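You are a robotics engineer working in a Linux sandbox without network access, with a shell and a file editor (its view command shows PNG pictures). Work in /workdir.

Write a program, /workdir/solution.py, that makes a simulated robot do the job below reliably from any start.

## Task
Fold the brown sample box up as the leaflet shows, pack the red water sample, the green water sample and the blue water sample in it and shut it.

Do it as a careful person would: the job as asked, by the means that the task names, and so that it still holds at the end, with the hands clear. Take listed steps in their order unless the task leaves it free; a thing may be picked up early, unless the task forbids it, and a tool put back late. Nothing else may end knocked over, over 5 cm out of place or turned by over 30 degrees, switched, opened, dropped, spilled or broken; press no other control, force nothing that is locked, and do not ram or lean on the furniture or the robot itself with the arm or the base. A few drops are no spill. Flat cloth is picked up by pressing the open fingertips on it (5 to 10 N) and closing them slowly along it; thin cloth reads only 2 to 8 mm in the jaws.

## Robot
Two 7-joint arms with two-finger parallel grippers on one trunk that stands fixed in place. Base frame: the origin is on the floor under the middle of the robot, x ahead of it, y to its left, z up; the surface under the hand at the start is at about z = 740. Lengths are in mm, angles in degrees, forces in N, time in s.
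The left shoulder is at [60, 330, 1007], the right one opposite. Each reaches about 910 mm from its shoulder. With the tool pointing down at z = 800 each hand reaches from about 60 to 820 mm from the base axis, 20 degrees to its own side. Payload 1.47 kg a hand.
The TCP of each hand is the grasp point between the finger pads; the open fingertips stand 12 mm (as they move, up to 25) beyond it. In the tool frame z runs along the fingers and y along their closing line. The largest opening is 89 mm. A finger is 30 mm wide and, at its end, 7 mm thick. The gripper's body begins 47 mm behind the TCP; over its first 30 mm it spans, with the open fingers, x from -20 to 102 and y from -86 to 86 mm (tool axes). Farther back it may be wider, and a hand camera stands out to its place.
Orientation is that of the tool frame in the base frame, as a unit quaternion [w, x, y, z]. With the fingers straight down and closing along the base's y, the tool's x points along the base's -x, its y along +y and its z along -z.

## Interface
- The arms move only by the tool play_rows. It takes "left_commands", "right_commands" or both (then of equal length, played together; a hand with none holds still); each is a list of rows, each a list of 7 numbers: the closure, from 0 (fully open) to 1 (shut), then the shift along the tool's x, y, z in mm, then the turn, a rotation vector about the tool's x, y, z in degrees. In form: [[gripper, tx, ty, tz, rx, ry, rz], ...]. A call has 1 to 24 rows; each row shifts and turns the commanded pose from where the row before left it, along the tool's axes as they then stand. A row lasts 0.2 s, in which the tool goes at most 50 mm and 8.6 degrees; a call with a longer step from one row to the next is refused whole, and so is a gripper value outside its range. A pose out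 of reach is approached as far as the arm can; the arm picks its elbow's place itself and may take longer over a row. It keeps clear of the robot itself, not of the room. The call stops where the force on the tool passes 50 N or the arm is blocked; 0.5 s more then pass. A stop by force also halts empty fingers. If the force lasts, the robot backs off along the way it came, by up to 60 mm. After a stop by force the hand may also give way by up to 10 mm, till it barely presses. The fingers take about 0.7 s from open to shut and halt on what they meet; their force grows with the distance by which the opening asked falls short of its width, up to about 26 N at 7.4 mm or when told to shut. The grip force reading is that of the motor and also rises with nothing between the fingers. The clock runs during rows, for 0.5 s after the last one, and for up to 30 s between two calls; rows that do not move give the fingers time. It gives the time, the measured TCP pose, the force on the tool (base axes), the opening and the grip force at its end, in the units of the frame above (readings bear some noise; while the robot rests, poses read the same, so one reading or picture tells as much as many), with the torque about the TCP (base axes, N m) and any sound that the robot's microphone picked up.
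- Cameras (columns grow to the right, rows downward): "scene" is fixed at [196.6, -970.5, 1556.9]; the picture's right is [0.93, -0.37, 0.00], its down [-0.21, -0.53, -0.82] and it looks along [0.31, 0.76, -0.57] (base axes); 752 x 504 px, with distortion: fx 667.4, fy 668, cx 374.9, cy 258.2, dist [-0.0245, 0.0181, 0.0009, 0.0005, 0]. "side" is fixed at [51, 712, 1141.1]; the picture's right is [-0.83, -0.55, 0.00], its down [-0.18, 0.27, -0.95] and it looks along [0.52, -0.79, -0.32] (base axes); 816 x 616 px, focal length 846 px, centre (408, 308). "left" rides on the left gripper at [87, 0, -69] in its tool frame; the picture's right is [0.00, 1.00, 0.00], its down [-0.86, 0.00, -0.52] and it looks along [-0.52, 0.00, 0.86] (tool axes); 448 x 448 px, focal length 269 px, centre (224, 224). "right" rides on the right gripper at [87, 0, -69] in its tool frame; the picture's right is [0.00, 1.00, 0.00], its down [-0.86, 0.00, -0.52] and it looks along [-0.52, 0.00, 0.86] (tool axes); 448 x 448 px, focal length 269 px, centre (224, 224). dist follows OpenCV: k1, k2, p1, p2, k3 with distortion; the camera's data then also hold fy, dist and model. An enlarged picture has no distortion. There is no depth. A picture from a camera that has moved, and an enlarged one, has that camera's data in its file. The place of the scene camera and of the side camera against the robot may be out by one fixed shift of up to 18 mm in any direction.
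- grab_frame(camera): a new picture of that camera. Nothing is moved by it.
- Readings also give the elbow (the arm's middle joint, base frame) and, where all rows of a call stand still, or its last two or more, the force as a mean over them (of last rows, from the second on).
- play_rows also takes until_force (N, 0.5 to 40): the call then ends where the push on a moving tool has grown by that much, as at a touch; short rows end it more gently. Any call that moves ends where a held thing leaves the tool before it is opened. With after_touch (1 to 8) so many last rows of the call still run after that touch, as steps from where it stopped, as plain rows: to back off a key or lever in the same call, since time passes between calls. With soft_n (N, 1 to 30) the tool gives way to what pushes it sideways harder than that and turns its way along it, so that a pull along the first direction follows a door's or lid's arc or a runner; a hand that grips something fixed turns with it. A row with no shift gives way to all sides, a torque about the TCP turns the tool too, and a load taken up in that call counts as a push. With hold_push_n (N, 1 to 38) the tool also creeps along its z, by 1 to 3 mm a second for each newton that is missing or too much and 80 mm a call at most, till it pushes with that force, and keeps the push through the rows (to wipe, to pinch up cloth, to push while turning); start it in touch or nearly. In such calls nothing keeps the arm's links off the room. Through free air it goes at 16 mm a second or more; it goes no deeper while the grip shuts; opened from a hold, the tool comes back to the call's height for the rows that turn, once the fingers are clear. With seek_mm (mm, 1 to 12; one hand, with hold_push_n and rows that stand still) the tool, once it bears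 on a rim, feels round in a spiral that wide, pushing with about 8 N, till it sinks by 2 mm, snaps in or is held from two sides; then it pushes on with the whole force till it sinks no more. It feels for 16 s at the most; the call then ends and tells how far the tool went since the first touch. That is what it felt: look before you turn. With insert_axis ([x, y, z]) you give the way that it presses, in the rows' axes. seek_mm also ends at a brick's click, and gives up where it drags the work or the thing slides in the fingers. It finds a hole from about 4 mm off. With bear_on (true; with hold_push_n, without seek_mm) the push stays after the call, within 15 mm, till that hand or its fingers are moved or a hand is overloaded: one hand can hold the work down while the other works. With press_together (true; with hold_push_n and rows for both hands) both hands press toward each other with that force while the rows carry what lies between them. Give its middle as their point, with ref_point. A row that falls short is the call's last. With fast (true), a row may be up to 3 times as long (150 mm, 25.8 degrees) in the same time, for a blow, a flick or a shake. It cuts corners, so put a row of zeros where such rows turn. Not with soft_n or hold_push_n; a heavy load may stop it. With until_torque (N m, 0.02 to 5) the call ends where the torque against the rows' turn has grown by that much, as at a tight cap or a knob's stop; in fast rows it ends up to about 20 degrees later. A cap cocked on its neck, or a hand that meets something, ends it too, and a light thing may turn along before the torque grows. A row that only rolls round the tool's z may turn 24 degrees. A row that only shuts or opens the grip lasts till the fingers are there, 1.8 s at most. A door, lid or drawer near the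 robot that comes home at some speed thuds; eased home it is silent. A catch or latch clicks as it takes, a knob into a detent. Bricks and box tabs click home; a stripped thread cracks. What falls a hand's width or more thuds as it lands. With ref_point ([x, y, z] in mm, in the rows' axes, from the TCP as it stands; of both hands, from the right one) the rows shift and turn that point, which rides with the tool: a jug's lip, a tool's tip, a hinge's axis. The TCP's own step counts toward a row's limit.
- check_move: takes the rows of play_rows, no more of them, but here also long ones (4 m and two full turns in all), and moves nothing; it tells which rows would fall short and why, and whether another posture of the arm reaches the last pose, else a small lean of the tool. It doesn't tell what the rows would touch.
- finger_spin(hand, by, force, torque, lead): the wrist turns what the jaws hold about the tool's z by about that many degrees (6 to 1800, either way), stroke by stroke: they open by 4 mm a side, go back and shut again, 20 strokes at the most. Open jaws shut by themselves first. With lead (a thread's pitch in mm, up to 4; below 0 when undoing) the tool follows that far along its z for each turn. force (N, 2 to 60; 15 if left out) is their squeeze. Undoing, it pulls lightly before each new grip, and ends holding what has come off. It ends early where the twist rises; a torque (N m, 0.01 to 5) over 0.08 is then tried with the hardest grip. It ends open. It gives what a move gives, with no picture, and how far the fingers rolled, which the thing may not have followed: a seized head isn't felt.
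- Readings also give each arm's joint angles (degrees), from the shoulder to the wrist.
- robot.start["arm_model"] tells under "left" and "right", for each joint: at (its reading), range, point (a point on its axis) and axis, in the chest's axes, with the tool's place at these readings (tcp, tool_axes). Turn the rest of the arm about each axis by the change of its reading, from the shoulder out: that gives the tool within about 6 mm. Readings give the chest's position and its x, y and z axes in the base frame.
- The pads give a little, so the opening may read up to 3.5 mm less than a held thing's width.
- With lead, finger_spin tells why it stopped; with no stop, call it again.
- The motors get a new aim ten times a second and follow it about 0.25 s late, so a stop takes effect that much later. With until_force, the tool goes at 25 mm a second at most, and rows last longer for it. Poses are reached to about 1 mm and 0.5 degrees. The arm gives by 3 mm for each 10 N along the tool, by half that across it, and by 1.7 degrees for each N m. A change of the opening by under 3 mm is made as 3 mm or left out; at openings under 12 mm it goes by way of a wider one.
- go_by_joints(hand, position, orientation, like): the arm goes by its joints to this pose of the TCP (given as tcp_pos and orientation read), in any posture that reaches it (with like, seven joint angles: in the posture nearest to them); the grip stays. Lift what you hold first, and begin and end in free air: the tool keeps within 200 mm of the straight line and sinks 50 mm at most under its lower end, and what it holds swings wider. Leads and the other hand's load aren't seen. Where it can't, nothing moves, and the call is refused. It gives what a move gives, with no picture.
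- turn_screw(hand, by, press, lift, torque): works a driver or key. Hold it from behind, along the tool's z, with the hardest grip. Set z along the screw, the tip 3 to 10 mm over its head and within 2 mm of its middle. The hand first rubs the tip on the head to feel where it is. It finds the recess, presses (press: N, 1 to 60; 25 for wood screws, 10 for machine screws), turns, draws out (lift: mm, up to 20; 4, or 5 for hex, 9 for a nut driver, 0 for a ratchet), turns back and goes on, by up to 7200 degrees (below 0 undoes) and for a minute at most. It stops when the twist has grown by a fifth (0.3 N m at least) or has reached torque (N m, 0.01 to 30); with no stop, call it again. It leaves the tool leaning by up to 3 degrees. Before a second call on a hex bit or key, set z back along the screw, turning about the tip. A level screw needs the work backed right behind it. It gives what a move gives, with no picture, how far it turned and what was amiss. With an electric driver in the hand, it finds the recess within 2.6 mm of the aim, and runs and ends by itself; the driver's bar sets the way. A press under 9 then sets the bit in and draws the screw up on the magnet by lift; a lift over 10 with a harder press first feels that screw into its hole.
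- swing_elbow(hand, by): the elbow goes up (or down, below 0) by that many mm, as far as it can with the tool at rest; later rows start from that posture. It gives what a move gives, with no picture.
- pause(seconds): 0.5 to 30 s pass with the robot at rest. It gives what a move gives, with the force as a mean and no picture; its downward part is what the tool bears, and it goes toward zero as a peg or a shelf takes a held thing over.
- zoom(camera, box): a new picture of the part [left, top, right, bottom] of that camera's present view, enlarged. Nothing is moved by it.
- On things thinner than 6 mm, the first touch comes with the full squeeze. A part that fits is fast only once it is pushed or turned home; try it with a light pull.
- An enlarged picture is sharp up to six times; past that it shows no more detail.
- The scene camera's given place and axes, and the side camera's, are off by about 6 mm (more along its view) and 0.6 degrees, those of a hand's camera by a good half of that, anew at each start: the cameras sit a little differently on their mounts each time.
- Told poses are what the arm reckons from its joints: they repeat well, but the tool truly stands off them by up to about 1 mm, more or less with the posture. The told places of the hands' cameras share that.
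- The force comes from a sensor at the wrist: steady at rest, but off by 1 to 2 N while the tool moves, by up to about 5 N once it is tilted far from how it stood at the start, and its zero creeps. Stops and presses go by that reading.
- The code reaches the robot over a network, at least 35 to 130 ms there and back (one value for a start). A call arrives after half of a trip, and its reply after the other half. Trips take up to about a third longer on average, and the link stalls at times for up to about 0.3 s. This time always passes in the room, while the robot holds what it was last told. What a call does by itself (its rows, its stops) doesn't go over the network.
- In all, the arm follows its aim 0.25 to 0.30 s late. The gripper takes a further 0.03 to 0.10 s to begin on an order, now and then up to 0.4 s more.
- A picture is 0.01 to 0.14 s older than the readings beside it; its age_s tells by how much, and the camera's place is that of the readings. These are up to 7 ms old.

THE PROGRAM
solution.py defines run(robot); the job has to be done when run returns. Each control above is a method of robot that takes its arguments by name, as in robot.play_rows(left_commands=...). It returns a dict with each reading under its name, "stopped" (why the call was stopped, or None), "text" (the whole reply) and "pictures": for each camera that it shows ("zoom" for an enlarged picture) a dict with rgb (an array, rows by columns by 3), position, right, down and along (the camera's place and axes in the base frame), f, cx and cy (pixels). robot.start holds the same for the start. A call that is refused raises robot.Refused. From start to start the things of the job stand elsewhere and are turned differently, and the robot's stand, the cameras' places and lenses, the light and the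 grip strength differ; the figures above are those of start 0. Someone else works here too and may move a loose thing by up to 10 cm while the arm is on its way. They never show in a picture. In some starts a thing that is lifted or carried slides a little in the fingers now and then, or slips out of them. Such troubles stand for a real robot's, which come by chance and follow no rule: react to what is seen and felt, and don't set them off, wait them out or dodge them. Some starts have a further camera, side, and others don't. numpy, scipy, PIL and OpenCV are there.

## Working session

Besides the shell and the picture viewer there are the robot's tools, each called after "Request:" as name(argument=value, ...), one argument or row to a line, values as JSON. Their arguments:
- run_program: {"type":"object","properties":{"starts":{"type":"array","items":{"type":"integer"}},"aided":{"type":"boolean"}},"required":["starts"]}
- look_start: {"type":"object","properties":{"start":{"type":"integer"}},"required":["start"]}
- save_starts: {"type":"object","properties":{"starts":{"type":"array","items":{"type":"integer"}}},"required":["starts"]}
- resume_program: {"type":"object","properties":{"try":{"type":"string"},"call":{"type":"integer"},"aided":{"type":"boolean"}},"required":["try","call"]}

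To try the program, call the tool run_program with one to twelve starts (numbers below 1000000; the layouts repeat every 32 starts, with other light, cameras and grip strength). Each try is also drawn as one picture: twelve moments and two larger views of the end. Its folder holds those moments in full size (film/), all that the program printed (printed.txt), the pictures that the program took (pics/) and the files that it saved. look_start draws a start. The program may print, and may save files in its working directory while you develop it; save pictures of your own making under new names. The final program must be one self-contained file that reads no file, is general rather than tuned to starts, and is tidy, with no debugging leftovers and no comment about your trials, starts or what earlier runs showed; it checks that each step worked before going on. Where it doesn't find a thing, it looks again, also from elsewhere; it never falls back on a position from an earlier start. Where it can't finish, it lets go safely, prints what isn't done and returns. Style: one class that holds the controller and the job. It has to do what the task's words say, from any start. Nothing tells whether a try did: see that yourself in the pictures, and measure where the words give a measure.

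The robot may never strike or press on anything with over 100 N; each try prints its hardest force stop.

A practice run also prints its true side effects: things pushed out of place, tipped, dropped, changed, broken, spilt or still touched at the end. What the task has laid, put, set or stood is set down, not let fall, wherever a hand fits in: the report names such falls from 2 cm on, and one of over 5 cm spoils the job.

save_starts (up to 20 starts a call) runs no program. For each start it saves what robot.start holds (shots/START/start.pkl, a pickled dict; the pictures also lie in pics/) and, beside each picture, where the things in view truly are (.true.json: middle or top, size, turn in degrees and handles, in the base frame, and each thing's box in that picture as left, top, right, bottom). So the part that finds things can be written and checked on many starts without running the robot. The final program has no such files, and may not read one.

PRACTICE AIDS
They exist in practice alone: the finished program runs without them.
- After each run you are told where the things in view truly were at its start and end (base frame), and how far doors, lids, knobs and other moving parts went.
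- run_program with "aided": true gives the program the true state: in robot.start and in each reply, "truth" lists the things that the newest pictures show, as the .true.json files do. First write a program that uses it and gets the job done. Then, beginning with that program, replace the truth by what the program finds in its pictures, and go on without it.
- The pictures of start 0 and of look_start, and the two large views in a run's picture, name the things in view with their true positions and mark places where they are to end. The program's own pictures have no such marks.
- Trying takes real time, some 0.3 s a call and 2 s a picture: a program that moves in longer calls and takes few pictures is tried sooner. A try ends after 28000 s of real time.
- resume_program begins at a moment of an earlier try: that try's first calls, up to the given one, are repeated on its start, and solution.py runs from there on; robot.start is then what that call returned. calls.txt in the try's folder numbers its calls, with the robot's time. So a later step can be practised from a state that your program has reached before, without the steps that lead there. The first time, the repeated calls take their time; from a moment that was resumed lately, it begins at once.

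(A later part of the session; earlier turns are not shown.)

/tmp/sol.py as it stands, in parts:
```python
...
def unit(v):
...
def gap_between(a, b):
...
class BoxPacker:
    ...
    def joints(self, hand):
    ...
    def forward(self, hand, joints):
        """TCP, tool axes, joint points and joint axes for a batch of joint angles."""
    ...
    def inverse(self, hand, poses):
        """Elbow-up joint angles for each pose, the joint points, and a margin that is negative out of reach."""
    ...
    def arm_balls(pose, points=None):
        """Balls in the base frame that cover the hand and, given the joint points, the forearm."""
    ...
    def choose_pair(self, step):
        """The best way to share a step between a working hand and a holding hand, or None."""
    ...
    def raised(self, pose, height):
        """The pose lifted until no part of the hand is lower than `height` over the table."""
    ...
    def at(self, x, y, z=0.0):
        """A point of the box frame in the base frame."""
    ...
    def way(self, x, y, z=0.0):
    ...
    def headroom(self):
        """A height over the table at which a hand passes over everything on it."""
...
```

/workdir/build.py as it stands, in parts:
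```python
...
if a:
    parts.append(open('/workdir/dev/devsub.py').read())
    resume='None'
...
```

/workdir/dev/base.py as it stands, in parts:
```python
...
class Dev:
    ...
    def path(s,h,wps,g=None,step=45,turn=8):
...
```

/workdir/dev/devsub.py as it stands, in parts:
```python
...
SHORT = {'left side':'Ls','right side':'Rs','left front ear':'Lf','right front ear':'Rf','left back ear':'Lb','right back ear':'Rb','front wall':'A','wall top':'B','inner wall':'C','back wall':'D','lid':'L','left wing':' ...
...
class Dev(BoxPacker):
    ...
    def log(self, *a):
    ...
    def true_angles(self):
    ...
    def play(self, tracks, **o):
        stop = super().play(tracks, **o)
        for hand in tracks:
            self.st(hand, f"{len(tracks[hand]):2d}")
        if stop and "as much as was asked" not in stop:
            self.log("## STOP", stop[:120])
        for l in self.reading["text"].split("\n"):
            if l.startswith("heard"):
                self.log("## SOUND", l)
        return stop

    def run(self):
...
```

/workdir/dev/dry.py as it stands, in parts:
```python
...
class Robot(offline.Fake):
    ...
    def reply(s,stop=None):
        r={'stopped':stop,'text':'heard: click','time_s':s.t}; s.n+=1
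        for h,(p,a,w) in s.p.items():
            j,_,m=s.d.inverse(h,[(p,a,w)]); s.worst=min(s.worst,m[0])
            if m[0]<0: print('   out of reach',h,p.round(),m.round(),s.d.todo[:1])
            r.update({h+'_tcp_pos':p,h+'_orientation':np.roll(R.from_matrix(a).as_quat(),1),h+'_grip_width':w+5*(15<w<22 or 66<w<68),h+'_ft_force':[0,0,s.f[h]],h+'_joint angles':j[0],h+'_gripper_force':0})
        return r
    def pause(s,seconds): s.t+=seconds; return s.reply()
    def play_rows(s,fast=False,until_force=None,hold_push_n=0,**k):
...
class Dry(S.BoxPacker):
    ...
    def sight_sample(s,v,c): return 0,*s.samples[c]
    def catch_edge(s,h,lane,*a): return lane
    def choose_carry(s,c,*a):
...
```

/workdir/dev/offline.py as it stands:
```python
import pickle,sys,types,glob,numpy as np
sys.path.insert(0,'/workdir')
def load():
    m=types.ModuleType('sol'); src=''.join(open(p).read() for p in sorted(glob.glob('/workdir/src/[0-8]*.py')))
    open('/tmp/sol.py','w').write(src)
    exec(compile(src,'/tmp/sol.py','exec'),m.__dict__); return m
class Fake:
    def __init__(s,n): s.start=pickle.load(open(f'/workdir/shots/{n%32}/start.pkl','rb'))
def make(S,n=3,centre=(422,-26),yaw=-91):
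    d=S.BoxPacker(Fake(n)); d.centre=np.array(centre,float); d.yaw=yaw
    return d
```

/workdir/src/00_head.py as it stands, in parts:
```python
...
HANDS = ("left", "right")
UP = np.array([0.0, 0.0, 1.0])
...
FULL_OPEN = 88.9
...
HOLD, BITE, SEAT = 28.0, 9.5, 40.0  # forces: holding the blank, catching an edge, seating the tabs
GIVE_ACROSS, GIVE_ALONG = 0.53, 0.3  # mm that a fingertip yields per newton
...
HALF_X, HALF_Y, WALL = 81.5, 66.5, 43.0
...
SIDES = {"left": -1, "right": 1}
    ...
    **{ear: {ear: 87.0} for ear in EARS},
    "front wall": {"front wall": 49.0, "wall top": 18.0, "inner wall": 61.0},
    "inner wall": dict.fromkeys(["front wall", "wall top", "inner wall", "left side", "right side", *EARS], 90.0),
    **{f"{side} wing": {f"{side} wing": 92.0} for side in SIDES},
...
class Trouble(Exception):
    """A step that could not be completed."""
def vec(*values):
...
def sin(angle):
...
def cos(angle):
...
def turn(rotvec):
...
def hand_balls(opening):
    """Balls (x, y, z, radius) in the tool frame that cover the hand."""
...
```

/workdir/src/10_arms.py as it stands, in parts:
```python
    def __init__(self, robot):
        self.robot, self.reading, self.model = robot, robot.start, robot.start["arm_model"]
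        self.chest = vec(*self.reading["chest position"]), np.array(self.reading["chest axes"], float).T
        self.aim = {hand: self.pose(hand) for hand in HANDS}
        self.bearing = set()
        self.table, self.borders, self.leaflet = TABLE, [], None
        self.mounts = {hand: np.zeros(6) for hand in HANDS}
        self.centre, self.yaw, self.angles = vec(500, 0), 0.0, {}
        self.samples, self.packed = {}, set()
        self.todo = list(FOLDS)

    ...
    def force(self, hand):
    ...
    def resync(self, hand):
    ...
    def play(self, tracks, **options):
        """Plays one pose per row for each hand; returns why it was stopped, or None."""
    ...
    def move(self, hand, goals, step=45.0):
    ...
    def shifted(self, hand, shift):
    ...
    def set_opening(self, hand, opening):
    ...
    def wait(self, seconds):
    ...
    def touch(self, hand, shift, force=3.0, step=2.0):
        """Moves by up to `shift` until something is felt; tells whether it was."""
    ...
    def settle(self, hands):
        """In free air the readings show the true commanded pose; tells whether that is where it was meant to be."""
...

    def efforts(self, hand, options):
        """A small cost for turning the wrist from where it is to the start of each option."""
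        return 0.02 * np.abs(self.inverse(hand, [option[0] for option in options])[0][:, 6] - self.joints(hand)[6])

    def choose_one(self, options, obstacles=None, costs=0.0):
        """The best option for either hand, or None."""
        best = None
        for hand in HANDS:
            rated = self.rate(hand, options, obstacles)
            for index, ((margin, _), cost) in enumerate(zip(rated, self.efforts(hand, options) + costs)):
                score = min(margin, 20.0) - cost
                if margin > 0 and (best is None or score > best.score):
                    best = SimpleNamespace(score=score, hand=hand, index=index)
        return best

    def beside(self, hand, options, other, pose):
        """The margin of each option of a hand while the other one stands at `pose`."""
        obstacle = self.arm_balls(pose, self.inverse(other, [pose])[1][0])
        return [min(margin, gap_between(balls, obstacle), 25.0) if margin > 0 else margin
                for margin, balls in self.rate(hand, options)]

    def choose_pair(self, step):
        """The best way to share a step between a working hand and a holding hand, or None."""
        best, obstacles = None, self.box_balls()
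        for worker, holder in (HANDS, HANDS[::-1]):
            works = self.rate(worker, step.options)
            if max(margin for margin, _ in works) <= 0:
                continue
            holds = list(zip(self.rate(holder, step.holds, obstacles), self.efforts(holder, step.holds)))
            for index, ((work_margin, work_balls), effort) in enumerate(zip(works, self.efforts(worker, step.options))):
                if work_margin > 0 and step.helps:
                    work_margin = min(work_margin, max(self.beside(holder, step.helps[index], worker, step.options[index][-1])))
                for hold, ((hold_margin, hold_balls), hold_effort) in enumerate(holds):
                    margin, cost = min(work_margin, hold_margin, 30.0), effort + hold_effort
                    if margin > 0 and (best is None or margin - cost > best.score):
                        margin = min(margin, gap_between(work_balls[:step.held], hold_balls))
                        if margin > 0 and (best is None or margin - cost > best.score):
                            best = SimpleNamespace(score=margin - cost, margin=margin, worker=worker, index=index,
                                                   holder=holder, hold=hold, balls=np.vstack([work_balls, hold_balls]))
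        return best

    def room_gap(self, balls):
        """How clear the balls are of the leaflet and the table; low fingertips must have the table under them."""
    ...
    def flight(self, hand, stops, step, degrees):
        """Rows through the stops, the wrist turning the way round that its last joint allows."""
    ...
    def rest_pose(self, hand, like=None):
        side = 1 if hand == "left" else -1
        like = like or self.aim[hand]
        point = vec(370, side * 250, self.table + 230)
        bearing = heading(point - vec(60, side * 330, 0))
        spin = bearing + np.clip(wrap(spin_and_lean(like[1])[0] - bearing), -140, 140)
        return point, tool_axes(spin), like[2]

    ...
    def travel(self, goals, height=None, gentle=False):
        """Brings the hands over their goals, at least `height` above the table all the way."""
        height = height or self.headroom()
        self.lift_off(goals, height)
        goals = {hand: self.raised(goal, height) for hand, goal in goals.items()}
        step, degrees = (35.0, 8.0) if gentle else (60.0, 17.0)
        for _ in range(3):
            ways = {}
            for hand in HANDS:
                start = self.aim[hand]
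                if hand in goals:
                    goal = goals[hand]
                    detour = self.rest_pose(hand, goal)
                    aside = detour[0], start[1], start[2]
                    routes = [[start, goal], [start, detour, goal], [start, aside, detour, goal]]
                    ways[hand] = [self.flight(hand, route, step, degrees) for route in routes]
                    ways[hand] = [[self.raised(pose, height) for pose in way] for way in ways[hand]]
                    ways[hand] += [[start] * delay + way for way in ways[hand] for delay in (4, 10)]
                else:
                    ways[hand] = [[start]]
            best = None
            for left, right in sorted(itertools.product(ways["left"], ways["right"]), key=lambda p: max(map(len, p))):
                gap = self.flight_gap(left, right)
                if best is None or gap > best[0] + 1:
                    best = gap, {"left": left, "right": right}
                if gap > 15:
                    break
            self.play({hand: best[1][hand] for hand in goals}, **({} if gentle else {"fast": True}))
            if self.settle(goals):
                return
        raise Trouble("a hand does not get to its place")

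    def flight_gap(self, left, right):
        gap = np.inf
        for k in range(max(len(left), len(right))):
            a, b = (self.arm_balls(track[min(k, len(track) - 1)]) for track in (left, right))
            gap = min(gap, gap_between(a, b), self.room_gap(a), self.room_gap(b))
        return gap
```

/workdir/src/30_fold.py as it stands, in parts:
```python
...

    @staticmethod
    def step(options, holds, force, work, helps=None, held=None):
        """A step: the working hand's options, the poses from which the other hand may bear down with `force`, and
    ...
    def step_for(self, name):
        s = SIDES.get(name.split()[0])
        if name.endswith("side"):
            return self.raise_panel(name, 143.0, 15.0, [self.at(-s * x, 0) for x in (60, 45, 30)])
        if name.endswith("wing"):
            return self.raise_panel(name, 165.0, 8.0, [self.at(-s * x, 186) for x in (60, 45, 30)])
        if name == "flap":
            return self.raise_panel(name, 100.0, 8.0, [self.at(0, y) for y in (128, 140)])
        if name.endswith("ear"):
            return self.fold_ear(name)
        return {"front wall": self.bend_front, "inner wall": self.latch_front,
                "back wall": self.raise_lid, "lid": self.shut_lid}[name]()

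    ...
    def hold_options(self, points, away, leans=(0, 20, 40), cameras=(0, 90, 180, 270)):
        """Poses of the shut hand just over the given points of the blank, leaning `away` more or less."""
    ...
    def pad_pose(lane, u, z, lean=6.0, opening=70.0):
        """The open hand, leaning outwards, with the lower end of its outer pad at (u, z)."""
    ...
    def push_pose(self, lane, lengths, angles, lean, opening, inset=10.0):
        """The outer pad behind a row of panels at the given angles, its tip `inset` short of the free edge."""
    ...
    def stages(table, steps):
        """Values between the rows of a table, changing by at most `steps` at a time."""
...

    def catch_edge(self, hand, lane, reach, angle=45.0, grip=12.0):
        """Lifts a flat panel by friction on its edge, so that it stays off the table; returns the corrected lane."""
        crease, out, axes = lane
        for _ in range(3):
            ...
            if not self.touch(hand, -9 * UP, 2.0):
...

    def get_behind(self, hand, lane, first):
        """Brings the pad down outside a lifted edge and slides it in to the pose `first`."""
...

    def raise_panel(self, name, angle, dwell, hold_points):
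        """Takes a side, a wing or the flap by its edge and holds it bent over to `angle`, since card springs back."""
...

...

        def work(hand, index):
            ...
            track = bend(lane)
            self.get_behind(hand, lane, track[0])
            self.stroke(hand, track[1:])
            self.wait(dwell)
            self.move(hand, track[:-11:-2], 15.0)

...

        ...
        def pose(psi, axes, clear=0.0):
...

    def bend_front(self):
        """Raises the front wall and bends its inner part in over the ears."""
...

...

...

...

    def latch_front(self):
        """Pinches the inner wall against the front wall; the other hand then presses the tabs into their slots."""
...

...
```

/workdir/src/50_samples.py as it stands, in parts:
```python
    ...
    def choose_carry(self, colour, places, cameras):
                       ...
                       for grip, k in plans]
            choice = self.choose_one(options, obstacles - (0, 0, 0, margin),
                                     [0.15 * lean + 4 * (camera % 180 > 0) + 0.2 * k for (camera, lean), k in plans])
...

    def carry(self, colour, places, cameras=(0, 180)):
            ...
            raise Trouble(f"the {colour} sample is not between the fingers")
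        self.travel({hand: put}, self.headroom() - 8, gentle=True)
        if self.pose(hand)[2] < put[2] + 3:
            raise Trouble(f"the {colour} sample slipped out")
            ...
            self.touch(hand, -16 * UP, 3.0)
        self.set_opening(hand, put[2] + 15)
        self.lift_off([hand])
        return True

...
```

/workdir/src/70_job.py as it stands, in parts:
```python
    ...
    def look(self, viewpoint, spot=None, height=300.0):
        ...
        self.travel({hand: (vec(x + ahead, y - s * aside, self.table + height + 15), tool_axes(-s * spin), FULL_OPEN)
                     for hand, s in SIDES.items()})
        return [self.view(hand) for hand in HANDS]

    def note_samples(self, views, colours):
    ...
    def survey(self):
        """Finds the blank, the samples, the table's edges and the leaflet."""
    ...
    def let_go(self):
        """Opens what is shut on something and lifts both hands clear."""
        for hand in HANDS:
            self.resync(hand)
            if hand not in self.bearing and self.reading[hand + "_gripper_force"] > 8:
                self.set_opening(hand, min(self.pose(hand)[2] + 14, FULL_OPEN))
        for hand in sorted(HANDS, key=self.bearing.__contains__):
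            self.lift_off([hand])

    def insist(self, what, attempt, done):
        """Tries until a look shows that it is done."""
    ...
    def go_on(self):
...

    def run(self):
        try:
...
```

```bash
cd /workdir && ls runs/050_start20/film runs/050_start23/film | tr '\n' ' '; python3 - <<'E'
import pickle,numpy as np
np.set_printoptions(precision=0,suppress=True)
for s,c in ((7,37),(20,62),(23,43),(31,181)):
    sh,st=pickle.load(open(f'runs/050_start{s}/dev.pkl','rb'))
    x=[k for k in sh if k['call']<=c][-1]; r=x['reading']; print(s,x['call'],[ (h,np.array(r[h+'_tcp_pos']),np.array(r[h+'_joint angles'])) for h in ('left','right')])
print(r.keys())
E
grep -rh -i "short\|keeps clear\|itself" runs/0*/printed.txt | cut -c1-200 | sed 's/[0-9]\+/N/g' | sort | uniq -c | sort -rn | head; sed -n '/\[6[3-9] /p' runs/050_start20/log.txt | head -12 | cut -c1-130; grep -A12 "fold the right back ear" runs/050_start23/log.txt | cut -c1-130 | head -12
```

```text
runs/050_start20/film: 00_0s.png 01_18s.png 02_27s.png 03_40s.png 04_52s.png 05_58s.png 06_80s.png 07_88s.png 08_101s.png 09_115s.png 10_122s.png 11_129s.png  runs/050_start23/film: 00_0s.png 01_18s.png 02_30s.png 03_59s.png 04_71s.png 05_82s.png 06_93s.png 07_115s.png 08_130s.png 09_154s.png 10_173s.png 11_187s.png 7 34 [('left', array([ 491.,   79., 1055.]), array([ 49.,   4., -19.,  98.,   1.,  78., 120.])), ('right', array([ 491., -300., 1055.]), array([ 109.,   25., -118.,  112.,   22.,   81.,   75.]))]
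20 59 [('left', array([ 493.,   84., 1056.]), array([ 31.,   4.,  -2.,  98.,   0.,  78., 120.])), ('right', array([ 493., -297., 1054.]), array([-28., -10.,  29., 112.,   5.,  77.,  90.]))]
23 36 [('left', array([370., 250., 970.]), array([ 40., -32., -22., 144., -12.,  67., 116.])), ('right', array([ 514., -211.,  846.]), array([ 131.,  -24., -114.,  125.,  -28.,   49.,   78.]))]
31 174 [('left', array([370., 250., 970.]), array([  2., -30.,  11., 144.,   6.,  66.,   9.])), ('right', array([ 745., -185.,  841.]), array([ 145.,  -57., -120.,   96.,  -88.,   37.,   58.]))]
dict_keys(['stopped', 'time_s', 'left_tcp_pos', 'left_orientation', 'left_ft_force', 'left_wrist_torque', 'left_grip_width', 'left_gripper_force', 'left_joint angles', 'left_elbow', 'right_tcp_pos', 'right_orientation', 'right_ft_force', 'right_wrist_torque', 'right_grip_width', 'right_gripper_force', 'right_joint angles', 'right_elbow', "left joints allow a turn about the tool's z of", "right joints allow a turn about the tool's z of", 'chest position', 'chest axes'])
[63 103s]  1 l tip [ 37.6 127.5 198.6] e [0. 0. 0.] F [-0.2  0.1  0.1] w 13.9 14.0 g 0.0
[64 105s]  7 l tip [ 86.3 209.  303.1] e [-0.9  0.4  0.3] F [ 0.1  0.1 -0.1] w 88.7 88.9 g 0.0
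[64 105s]  6 r tip [-104.  -120.3  302.9] e [ 0.3 -0.8  0.2] F [-0.3 -0.3  0.1] w 88.4 88.9 g 0.1
[66 105s] agreement 0.69
[66 105s] ## check at [ 529.  -150.3] 30.3 Rs=-0 err [0.6 1. ] 0.1  true Ls=81
[67 108s]  6 r tip [97.3  0.1 74.3] e [0.6 0.1 0.3] F [-0.1 -0.2  0.2] w 69.7 70.0 g 0.0
[67 108s] 17 l tip [ 37.3 122.5 201.4] e [ 79.4 122.5 128.9] F [-0.1  0.1  0.2] w 0.0 0.0 g 22.5
[68 108s]  1 r tip [96.8 -0.  74. ] e [ 0.1 -0.   0. ] F [-0.1 -0.   0.3] w 69.7 70.0 g 0.0
[68 108s] 10 l tip [ 37.3 122.8 201.5] e [ 79.5 122.8 129. ] F [-0.2  0.2  0.1] w 0.0 0.0 g 22.9
[69 109s]  1 r tip [96.8 -0.  73.9] e [ 0.1 -0.  -0.1] F [-0.1 -0.   0.1] w 69.7 70.0 g 0.1
[69 109s] 10 l tip [ 37.3 122.7 201.6] e [ 79.5 122.7 129.1] F [-0.2  0.1  0.1] w 0.0 0.0 g 23.0
[69 109s] ## TROUBLE a hand does not get to its place
[97 156s] ####  fold the right back ear
[97 156s] ## carry red (array([ 397.5, -198.6]), 69.31281280517578) -> (array([440., 328.]), 0)
[97 156s] ## grip ('left', (0, 0), 24.0)
[98 159s]  7 l tip [123.   59.3 110.1] e [-43.3  -5.7  25.2] F [ 0.1 -0.4  0.1] w 57.7 58.0 g 0.1
[98 159s]  2 r tip [220.6  44.3 218.5] e [-0.1  0.1  0.5] F [ 0.1  0.  -0.1] w 88.9 88.9 g 0.0
[99 160s]  1 l tip [122.7  59.7 110.4] e [-43.5  -5.3  25.5] F [ 0.1 -0.2  0.2] w 57.7 58.0 g 0.0
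[99 160s]  1 r tip [220.4  44.4 218.5] e [-0.3  0.2  0.5] F [ 0.1  0.  -0.1] w 88.9 88.9 g 0.1
[100 161s]  1 l tip [122.7  59.7 110.4] e [-43.5  -5.3  25.5] F [ 0.2 -0.2  0.3] w 57.7 58.0 g 0.0
[100 161s]  1 r tip [220.4  44.3 218.5] e [-0.3  0.1  0.5] F [ 0.1  0.  -0.1] w 88.9 88.9 g 0.0
[100 161s] ## TROUBLE a hand does not get to its place
[101 163s]  7 l tip [-184.5   -6.7  302.2] e [-0.6 -0.4 -0.8] F [ 0.2 -0.2  0.3] w 88.9 88.9 g 0.0
[101 163s]  3 r tip [193.2  41.4 302.6] e [ 0.2  0.2 -0.4] F [ 0.2 -0.1 -0.2] w 88.9 88.9 g 0.1
```

View /workdir/runs/050_start20/film.png

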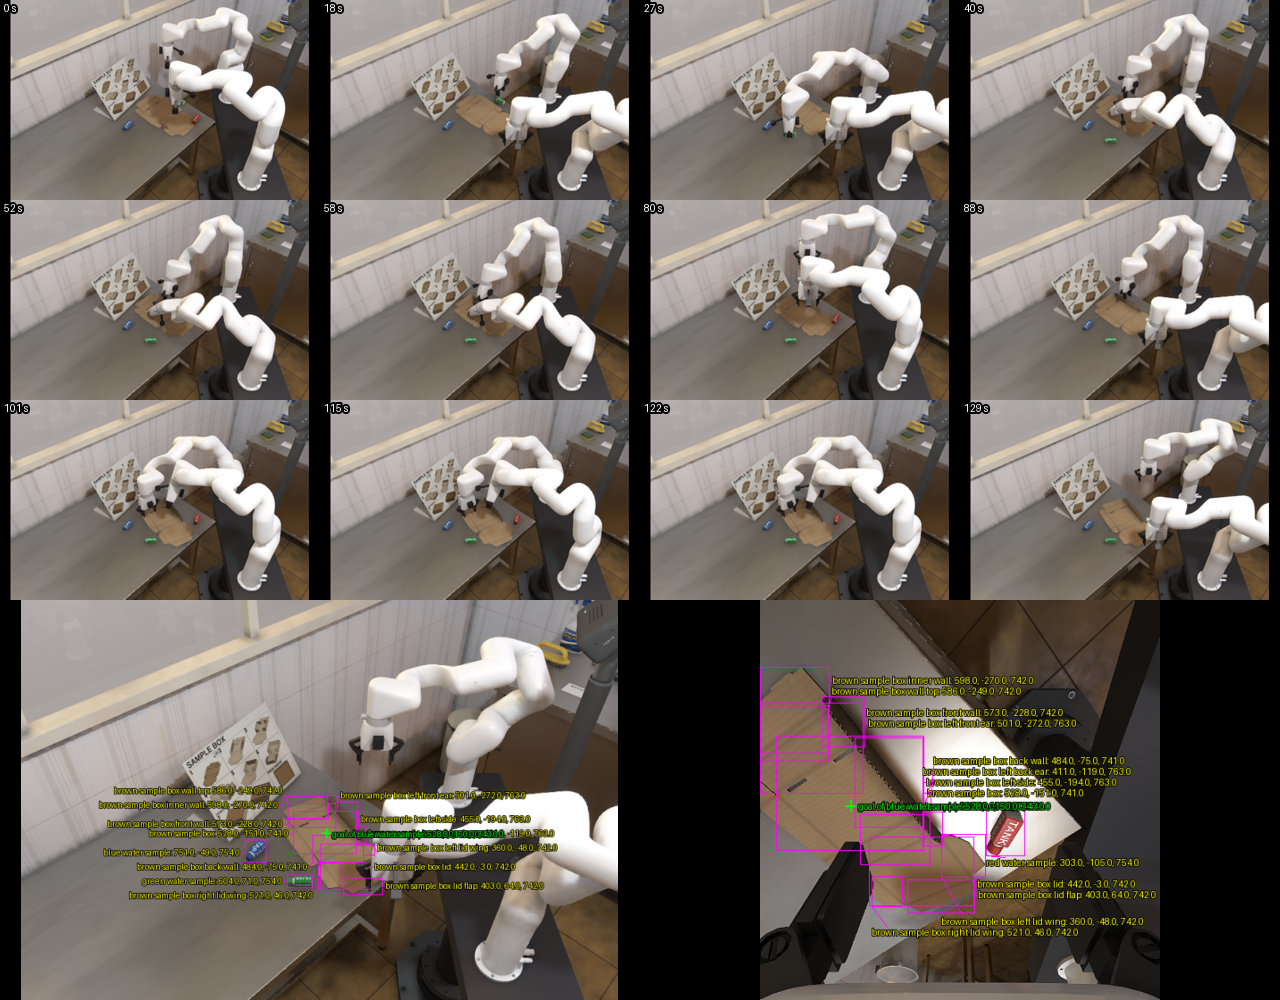

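```bash
cd /workdir && cat > /tmp/t3.py <<'E'
import sys,pickle,glob; sys.path.insert(0,'/workdir/dev')
import offline, numpy as np
np.set_printoptions(precision=0,suppress=True,linewidth=200)
S=offline.load(); d=offline.make(S,3)
j=np.array([[0,10,0,110,0,60,0.]]); t,a,p,ax=d.forward('left',j); print(p[0]-p[0][1],t-p[0][1]); print((ax[0]*100))
for h in S.HANDS:
    E=[];G=[]
    for r in sorted(glob.glob('runs/050_start*')):
        s=int(r.split('start')[1]); d=offline.make(S,s)
        for x in pickle.load(open(r+'/dev.pkl','rb'))[0]:
            if x['hand']==h and x['tag'].startswith('hover'):
                d.reading=x['reading']; P=d.inverse(h,[d.pose(h)])[1][0]; Q=d.forward(h,d.joints(h)[None])[2][0]
                w=P[5]-P[1]; n=S.unit(np.cross(S.UP,w)); E.append(((Q[3]-P[3])@n,(Q[5]-P[5])@n))
                if h=='left':
                    B=[d.arm_balls(d.pose(k),d.forward(k,d.joints(k)[None])[2][0]) for k in S.HANDS]; G.append(S.gap_between(B[0][-6:],B[1][-6:]))
    E=np.array(E); print(h,len(E),np.percentile(E,[0,10,50,90,100],axis=0).T, np.sort(G)[:8])
d=offline.make(S,20,(529,-150.3),30.3); st=pickle.load(open('runs/050_start20/dev.pkl','rb'))[1][59]; d.__dict__.update(st)
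d.reading=[x for x in pickle.load(open('runs/050_start20/dev.pkl','rb'))[0] if x['call']<=59][-1]['reading']
step=d.step_for('right side'); c=d.choose_pair(step); print(c.worker,c.index,c.hold,c.margin)
for nm,f in (('low',lambda p:p),('hover',lambda p:d.raised(p,70))):
    A=[f(step.options[c.index][0]),f(step.holds[c.hold][0])]
    B=[d.arm_balls(p,d.inverse(h,[p])[1][0]) for h,p in zip((c.worker,c.holder),A)]
    print(nm,A[0][0],A[1][0],S.gap_between(*B),S.gap_between(B[0][-6:],B[1][-6:]))
E
python3 /tmp/t3.py
```

```text
[[ -0.   0.   0.]
 [  0.   0.   0.]
 [ 51.  -0. 289.]
 [103.   0. 279.]
 [438.   0. 175.]
 [438.   0. 175.]
 [514.   0.  78.]] [[514.   0. -71.]]
[[   0.    0. -100.]
 [  -0.  100.    0.]
 [ -17.   -0.  -98.]
 [  -0.  100.   -0.]
 [ -87.   -0.   50.]
 [  -0.  100.   -0.]
 [  -0.    0.  100.]]
left 67 [[-120.  -14.    3.   99.  145.]
 [ -94.   -3.    1.   27.   39.]] [ 65.  76.  95. 116. 133. 139. 146. 148.]
right 66 [[-295. -149.   21.   74.  169.]
 [ -70.  -32.    4.   15.   53.]] []
right 1 20 30.0
low [ 614. -101.  767.] [ 486. -176.  775.] 33.8965368899222 33.8965368899222
hover [ 614. -101.  832.] [ 486. -176.  836.] 15.337273568566928 15.337273568566928
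```

```bash
cd /workdir
python3 - <<'E'
p='/workdir/src/10_arms.py'; s=open(p).read()
a=s.index('    @staticmethod\n    def arm_balls'); b=s.index('    def efforts')
s=s[:a]+'''    def arm_balls(self, pose, points=None):
        """Balls in the base frame that cover the hand and, given the joint points, the forearm with room to spare."""
        balls = hand_balls(pose[2])
        balls[:, :3] = balls[:, :3] @ pose[1].T + pose[0]
        if points is None:
            return balls
        along = points[3] - points[5]
        bend = points[3] + 77.0 * unit(np.cross(along, np.cross(points[3] - points[1], along)))
        forearm = [*np.linspace(points[5], bend, 6), points[3]]
        return np.vstack([balls, np.column_stack([forearm, np.full(len(forearm), self.girth)])])

    def arm_at(self, hand, pose):
        return self.arm_balls(pose, self.inverse(hand, [pose])[1][0])

    def rate(self, hand, options, obstacles=None):
        """For each option (a list of poses, entered from above): its margin to the arm's limits and to obstacles,
        and the arm's balls over the first pose and at each pose."""
        height = self.headroom()
        options = [[self.raised(option[0], height), *option] for option in options]
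        joints, points, margins = self.inverse(hand, [pose for option in options for pose in option])
        rated, first = [], 0
        for option in options:
            part = slice(first, first + len(option))
            margin = margins[part].min() if np.ptp(joints[part, 6]) < 200 else -10.0
            first, balls = part.stop, None
            if margin > 0:
                balls = np.array([self.arm_balls(pose, p) for pose, p in zip(option, points[part])])
                margin = min(margin, self.room_gap(balls.reshape(-1, 4)))
            if obstacles is not None and margin > 0:
                margin = min(margin, 4 * gap_between(balls, obstacles))
            rated.append((margin, balls))
        return rated

'''+s[b:]
s=s.replace('''        """The best option for either hand, or None."""
        best = None
        for hand in HANDS:
            rated = self.rate(hand, options, obstacles)
''','''        """The best option for either hand while the other one rests, or None."""
        best = None
        for hand, other in (HANDS, HANDS[::-1]):
            rated = self.rate(hand, options, np.vstack([*obstacles, self.arm_at(other, self.rest_pose(other))]))
''').replace('def choose_one(self, options, obstacles=None, costs=0.0)','def choose_one(self, options, obstacles=(), costs=0.0)')
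s=s.replace("obstacle = self.arm_balls(pose, self.inverse(other, [pose])[1][0])","obstacle = self.arm_at(other, pose)")
s=s.replace("margin = min(margin, gap_between(work_balls[:step.held], hold_balls))",
 "margin = min(margin, gap_between(work_balls[0], hold_balls[0]),\n                                     gap_between(work_balls[:step.held and step.held + 1], hold_balls[1]))")
s=s.replace("point = vec(370, side * 250, self.table + 230)","point = vec(300, side * 400, self.table + 280)")
s=s.replace("self.bearing = set()\n","self.bearing, self.carrier, self.girth = set(), None, 68.0\n")
s=s.replace('''            if self.settle(goals):
                return
        raise Trouble("a hand does not get to its place")
''','''            if self.settle(goals):
                return
            self.raise_elbows()
        self.girth += 8.0
        raise Trouble("a hand does not get to its place")

    def raise_elbows(self):
        """The arms let their elbows drift sideways, whereas the plans count on raised ones."""
        for hand in HANDS:
            drift = self.inverse(hand, [self.pose(hand)])[1][0, 3] - self.reading[hand + "_elbow"]
            if np.linalg.norm(drift) > 70 and drift[2] > 5:
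                self.reading = self.robot.swing_elbow(hand=hand, by=float(drift[2]))
''')
s=s.replace('''                    detour = self.rest_pose(hand, goal)
''','''                    detour = vec(370, -250 * SIDES[hand], self.table + 230), *self.rest_pose(hand, goal)[1:]
''')
a=s.index('    def flight_gap')
s=s[:a]+'''    def flight_gap(self, ways):
        """The least gap between the arms, and between them and the leaflet, as they fly these ways together."""
        gap = np.inf
        for k in range(max(map(len, ways))):
            a, b = (way[min(k, len(way) - 1)] for way in ways)
            gap = min(gap, gap_between(a, b), self.room_gap(a), self.room_gap(b))
        return gap
'''
old=s[s.index("            ways = {}\n"):s.index("            if self.settle(goals):")]
new='''            ways, best = [], None
            for hand in HANDS:
                start, tracks = self.aim[hand], [[self.aim[hand]]]
                if hand in goals:
                    detour = vec(370, -250 * SIDES[hand], self.table + 230), *self.rest_pose(hand, goals[hand])[1:]
                    routes = [[], [detour], [(detour[0], *start[1:]), detour]]
                    tracks = [self.flight(hand, [start, *route, goals[hand]], step, degrees) for route in routes]
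                    tracks = [[start] + [self.raised(pose, height) for pose in track] for track in tracks]
                ways.append([])
                for track in tracks:
                    balls = [self.arm_balls(pose, points) for pose, points in zip(track, self.inverse(hand, track)[1])]
                    ways[-1] += [(track[:1] * delay + track[1:], balls[:1] * (delay + 1) + balls[1:]) for delay in (0, 4, 10)]
            for pair in sorted(itertools.product(*ways), key=lambda pair: max(len(track) for track, _ in pair)):
                gap = self.flight_gap([balls for _, balls in pair])
                if best is None or gap > best[0] + 1:
                    best = gap, {hand: track for hand, (track, _) in zip(HANDS, pair) if hand in goals}
                if gap > 10:
                    break
            self.play(best[1], **({} if gentle else {"fast": True}))
'''
s=s.replace(old,new)
open(p,'w').write(s)

p='/workdir/src/50_samples.py'; s=open(p).read()
s=s.replace("self.choose_one(options, obstacles - (0, 0, 0, margin),","self.choose_one(options, [obstacles - (0, 0, 0, margin)],")
s=s.replace('''        self.travel({hand: put}, self.headroom() - 8, gentle=True)
''','''        self.carrier = hand
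        self.travel({hand: put}, self.headroom() - 8, gentle=True)
''')
s=s.replace('''        self.set_opening(hand, put[2] + 15)
''','''        self.set_opening(hand, put[2] + 15)
        self.carrier = None
''')
open(p,'w').write(s)

p='/workdir/src/70_job.py'; s=open(p).read()
s=s.replace('''            self.resync(hand)
            if hand not in self.bearing and self.reading[hand + "_gripper_force"] > 8:
                self.set_opening(hand, min(self.pose(hand)[2] + 14, FULL_OPEN))
''','''            self.resync(hand)
            if hand == self.carrier and self.pose(hand)[2] > self.aim[hand][2] + 3:
                self.touch(hand, (self.table + 10 - self.aim[hand][0][2]) * UP, 3.0, 4.0)
            if hand not in self.bearing and self.reading[hand + "_gripper_force"] > 8:
                self.set_opening(hand, min(self.pose(hand)[2] + 14, FULL_OPEN))
        self.carrier = None
''').replace('"""Opens what is shut on something and lifts both hands clear."""','"""Sets down what is carried, opens what is shut on something and lifts both hands clear."""')
s=s.replace('''                     for hand, s in SIDES.items()})
''','''                     for hand, s in SIDES.items()})
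        self.raise_elbows()
''')
open(p,'w').write(s)

p='/workdir/src/30_fold.py'; s=open(p).read()
a=s.index('    def catch_edge'); b=s.index('    def raise_panel')
s=s[:a]+'''    def catch_edge(self, hand, lane, reach, clear=7.0, angle=45.0, grip=12.0):
        """Lifts a flat panel by the pad's friction on its edge; returns the lane, corrected by what was felt."""
        crease, out, axes = lane
        for _ in range(3):
            self.move(hand, [self.pad_pose(lane, reach + clear, 5)])
            if not self.touch(hand, -9 * UP, 2.0):
                raise Trouble("there is no table beside the edge of the card")
            floor = self.pose(hand)[0][2] - self.pad_pose(lane, 0, 0)[0][2]
            floor += 0.8 if floor < -0.7 else -0.4
            free, depth = self.force(hand), 4.5
            for _ in range(5):
                self.move(hand, [self.pad_pose(lane, reach - depth, floor)], 3.0)
                push = (self.force(hand) - free) @ out
                if push > BITE - 2.0:
                    break
                depth += 0.7 * (BITE - push)
            edge = (self.pose(hand)[0] - self.pad_pose(lane, 0, 0)[0]) @ out
            give = np.clip((edge - reach + depth) / max(push, 1.0), 0.5, 1.0)
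            lifted = []
            for a in np.arange(5.0, angle + 1, 5.0):
                load = turn(vec(0, 0, a)) @ vec(np.interp(a, [0, 15], [BITE, grip]), -np.interp(a, [0, 10, 40], [0, 2.5, 4]), 0)
                lifted.append(self.pad_pose(lane, edge - reach * (1 - cos(a)) - give * load[0],
                                            floor + reach * sin(a) - GIVE_ALONG * load[1]))
            self.stroke(hand, lifted)
            if (self.force(hand) - free) @ out > 1.8:
                return crease + (edge - reach + 1.6) * out + floor * UP, out, axes
            self.move(hand, [self.pad_pose(lane, reach + clear + 3, reach * sin(angle) + 4)], 12.0)
        raise Trouble("the edge of the card cannot be lifted")

    def push_panel(self, hand, lane, reach, track):
        """Lets a lifted edge go, brings the pad down outside it and in behind it, and pushes it along the track."""
        point, axes, opening = track[0]
        self.move(hand, [self.pad_pose(lane, reach + 10, max(0.8 * reach, self.aim[hand][0][2] - self.pad_pose(lane, 0, -3)[0][2]))], 12.0)
        self.move(hand, [(point + 14 * lane[1] + 12 * UP, axes, opening), (point + 10 * lane[1], axes, opening)], 9.0)
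        self.move(hand, track[:1], 4.0)
        self.stroke(hand, track[1:])

'''+s[b:]
s=s.replace('''            self.get_behind(hand, lane, track[0])
            self.stroke(hand, track[1:])
            self.wait(dwell)
''','''            self.push_panel(hand, lane, reach, track)
            self.wait(dwell)
''')
a=s.index('    def bend_front'); b=s.index('    def latch_front')
s=s[:a]+'''    def crease_inner(self):
        """Creases the inner wall alone. The pad slides down on its edge, which keeps the wall top flat on the table."""
        out, reach = self.way(0, -1), 42.0
        lanes = self.lanes(self.at(0, -116.5), out)

        def bend(lane):
            table = [(62, 0, 70, 9), (80, -8, 70, 15), (100, -10, 60, 18), (135, -10, 50, 20)]
            return [self.push_pose(lane, [reach], row[:1], *row[1:]) for row in self.stages(table, [6, 4, 10, 3])]

        def work(hand, index):
            lane = self.catch_edge(hand, lanes[index], reach, grip=14.0)
            track = bend(lane)
            self.stroke(hand, track)
            self.wait(6.0)
            self.move(hand, [self.pad_pose(lane, 5, 24, -8, 60), self.pad_pose(lane, 28, 36, 0)], 12.0)

        options = [[self.pad_pose(lane, reach + 7, 5), *bend(lane)[::-6]] for lane in lanes]
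        return self.step(options, self.hold_options([self.at(0, y) for y in (35, 50)], -out), HOLD, work)

    def raise_front(self):
        """Takes the front wall by the creased corner and raises it."""
        out, reach = self.way(0, -1), 51.0
        lanes = self.lanes(self.at(0, -HALF_Y), out)

        def bend(lane):
            return [self.push_pose(lane, [reach], row[:1], *row[1:]) for row in self.stages([(15, 15, 70), (50, 20, 80), (96, 22, 80)], 8.0)]

        def work(hand, index):
            lane = self.catch_edge(hand, lanes[index], reach, clear=24.0)
            track = bend(lane)
            self.push_panel(hand, lane, reach, track)
            self.wait(4.0)
            self.move(hand, track[:2:-2], 15.0)
            self.move(hand, [self.shifted(hand, 15 * out + 25 * UP)], 25.0)

        options = [[self.pad_pose(lane, reach + 24, 5), *bend(lane)[::-5]] for lane in lanes]
        return self.step(options, self.hold_options([self.at(0, y) for y in (35, 50)], -out), HOLD, work)

'''+s[b:]
s=s.replace('''return {"front wall": self.bend_front, "inner wall": self.latch_front,''','''return {"inner wall": self.crease_inner, "front wall": self.raise_front, "wall top": self.latch_front,''')
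open(p,'w').write(s)

p='/workdir/src/00_head.py'; s=open(p).read()
s=s.replace('''    "front wall": {"front wall": 49.0, "wall top": 18.0, "inner wall": 61.0},
    "inner wall": dict''','''    "inner wall": {"inner wall": 68.0, "wall top": 5.0},
    "front wall": {"front wall": 48.0},
    "wall top": dict''')
open(p,'w').write(s)

p='/workdir/dev/devsub.py'; s=open(p).read()
s=s.replace('''    def run(self):''','''    def peek(self, hand, tag=""):
        self.robot.grab_frame(camera=hand)
        self.log("## peek", tag, " ".join(f"{SHORT[k]}={x:.0f}" for k, x in self.true_angles().items() if abs(x) > 1.5 and SHORT[k] in self.watch))

    watch, chunk = (), 99

    def stroke(self, hand, track):
        if not (self.watch and self.todo and self.todo[0] in self.watched):
            return super().stroke(hand, track)
        for k in range(0, len(track), self.chunk):
            super().stroke(hand, track[k:k + self.chunk])
            if np.abs(self.force(hand)).max() > 1.5:
                self.peek(hand)

    def raise_elbows(self):
        before = [vec(*self.reading[h + "_elbow"]) for h in HANDS]
        super().raise_elbows()
        self.log("elbows", *[(b.round(), (self.reading[h + "_elbow"] - b).round(), round(np.linalg.norm(self.inverse(h, [self.pose(h)])[1][0, 3] - self.reading[h + "_elbow"]))) for h, b in zip(HANDS, before)])

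    def run(self):''')
s=s.replace('''        if stop and "as much as was asked"''','''        for l in self.reading["text"].split("\\n"):
            if "short" in l:
                self.log("## SHORT", l[:200])
        if stop and "as much as was asked"''')
open(p,'w').write(s)
E
cat > exp/front.py <<'E'
Dev.watch, Dev.chunk, Dev.watched = ("A", "B", "C"), 4, ("inner wall", "front wall", "wall top")
def _job(self):
    self.survey()
    self.todo = ["inner wall", "front wall"]
    self.go_on()
Dev.do_job = _job
E
python3 build.py dev guided exp/front.py; export OMP_NUM_THREADS=1 OPENBLAS_NUM_THREADS=1; sed -i "s/def pause(s,seconds)/def swing_elbow(s,**k): return s.reply()\n    def pause(s,seconds)/; s/h+'_gripper_force':0/h+'_gripper_force':0,h+'_elbow':pp[0,3]/; s/j,_,m=s.d.inverse/j,pp,m=s.d.inverse/; s/def catch_edge(s,h,lane,\*a)/def catch_edge(s,h,lane,*a,**k)/" dev/dry.py; python3 dev/dry.py 23 | tail -3; timeout 550 python3 dev/plan.py
```

```text
  carry blue (('right', (0, 0), 24.0), array([421., -79.]))
The box is folded, packed and shut.
  sim 416 calls 215 cpu 13 worst 13
0 [570.  -9.] 75 first 30 30 ls30 DRAG[500. -30.  60.][] rs30 lbe30 rbe30 lfe30 rfe30 iw30 fw27 wt25 lw25 rw10 f15 bw9 l17 t=7
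4 [616.  78.] -142 first 11 20 rs30 DRAG[ 560.   90. -180.][] ls6 lbe6 rbe30 lfe30 rfe30 iw18 fw30 wt25 lw17 DRAG[ 620.  150. -210.]['g'] rw19 f30 DRAG[ 620.  120. -180.][] bw20 l25 t=22
7 [523. -68.] -142 first 30 27 ls30 DRAG[470. -60. -60.]['r'] rs30 lbe20 rbe30 lfe30 rfe30 iw24 fw27 wt25 lw13 rw19 DRAG[470. -60. -30.][] f30 bw30 l25 t=40
12 [543.  27.] -161 first 27 26 ls27 DRAG[ 560.   60. -210.]['r'] rs12 lbe30 rbe30 lfe10 rfe30 iw30 fw30 wt20 lw30 rw19 f30 bw21 l25 t=13
19 [517. -35.] -157 first 30 26 ls30 DRAG[ 560.   60. -210.]['g'] rs12 lbe30 rbe30 lfe10 rfe30 iw30 fw30 wt20 lw30 rw19 f30 bw21 l25 t=18
20 [ 551. -201.] 47 first 30 0 ls30 DRAG[ 530. -150.   60.]['r'] rs30 lbe27 rbe30 lfe30 rfe30 iw30 fw30 wt25 lw16 rw19 f28 bw8 l14 t=8
23 [350. -25.] -97 first 30 22 ls30 DRAG[380. -60. -30.]['r'] rs30 lbe30 rbe30 lfe18 rfe30 iw13 fw17 wt25 lw23 rw14 f30 bw23 l14 t=7
24 [512. -16.] -146 first 30 30 ls30 DRAG[ 560.   60. -210.]['r', 'g'] rs12 lbe30 rbe30 lfe10 rfe30 iw30 fw30 wt20 lw30 rw19 f30 bw20 l25 t=26
31 [576. -32.] -96 first 30 30 ls30 DRAG[ 530.   90. -210.]['r', 'b'] rs20 lbe30 rbe30 lfe30 rfe30 iw30 fw30 wt25 lw30 DRAG[ 620.   60. -210.]['r', 'b'] rw19 f30 bw15 l17 t=30
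```

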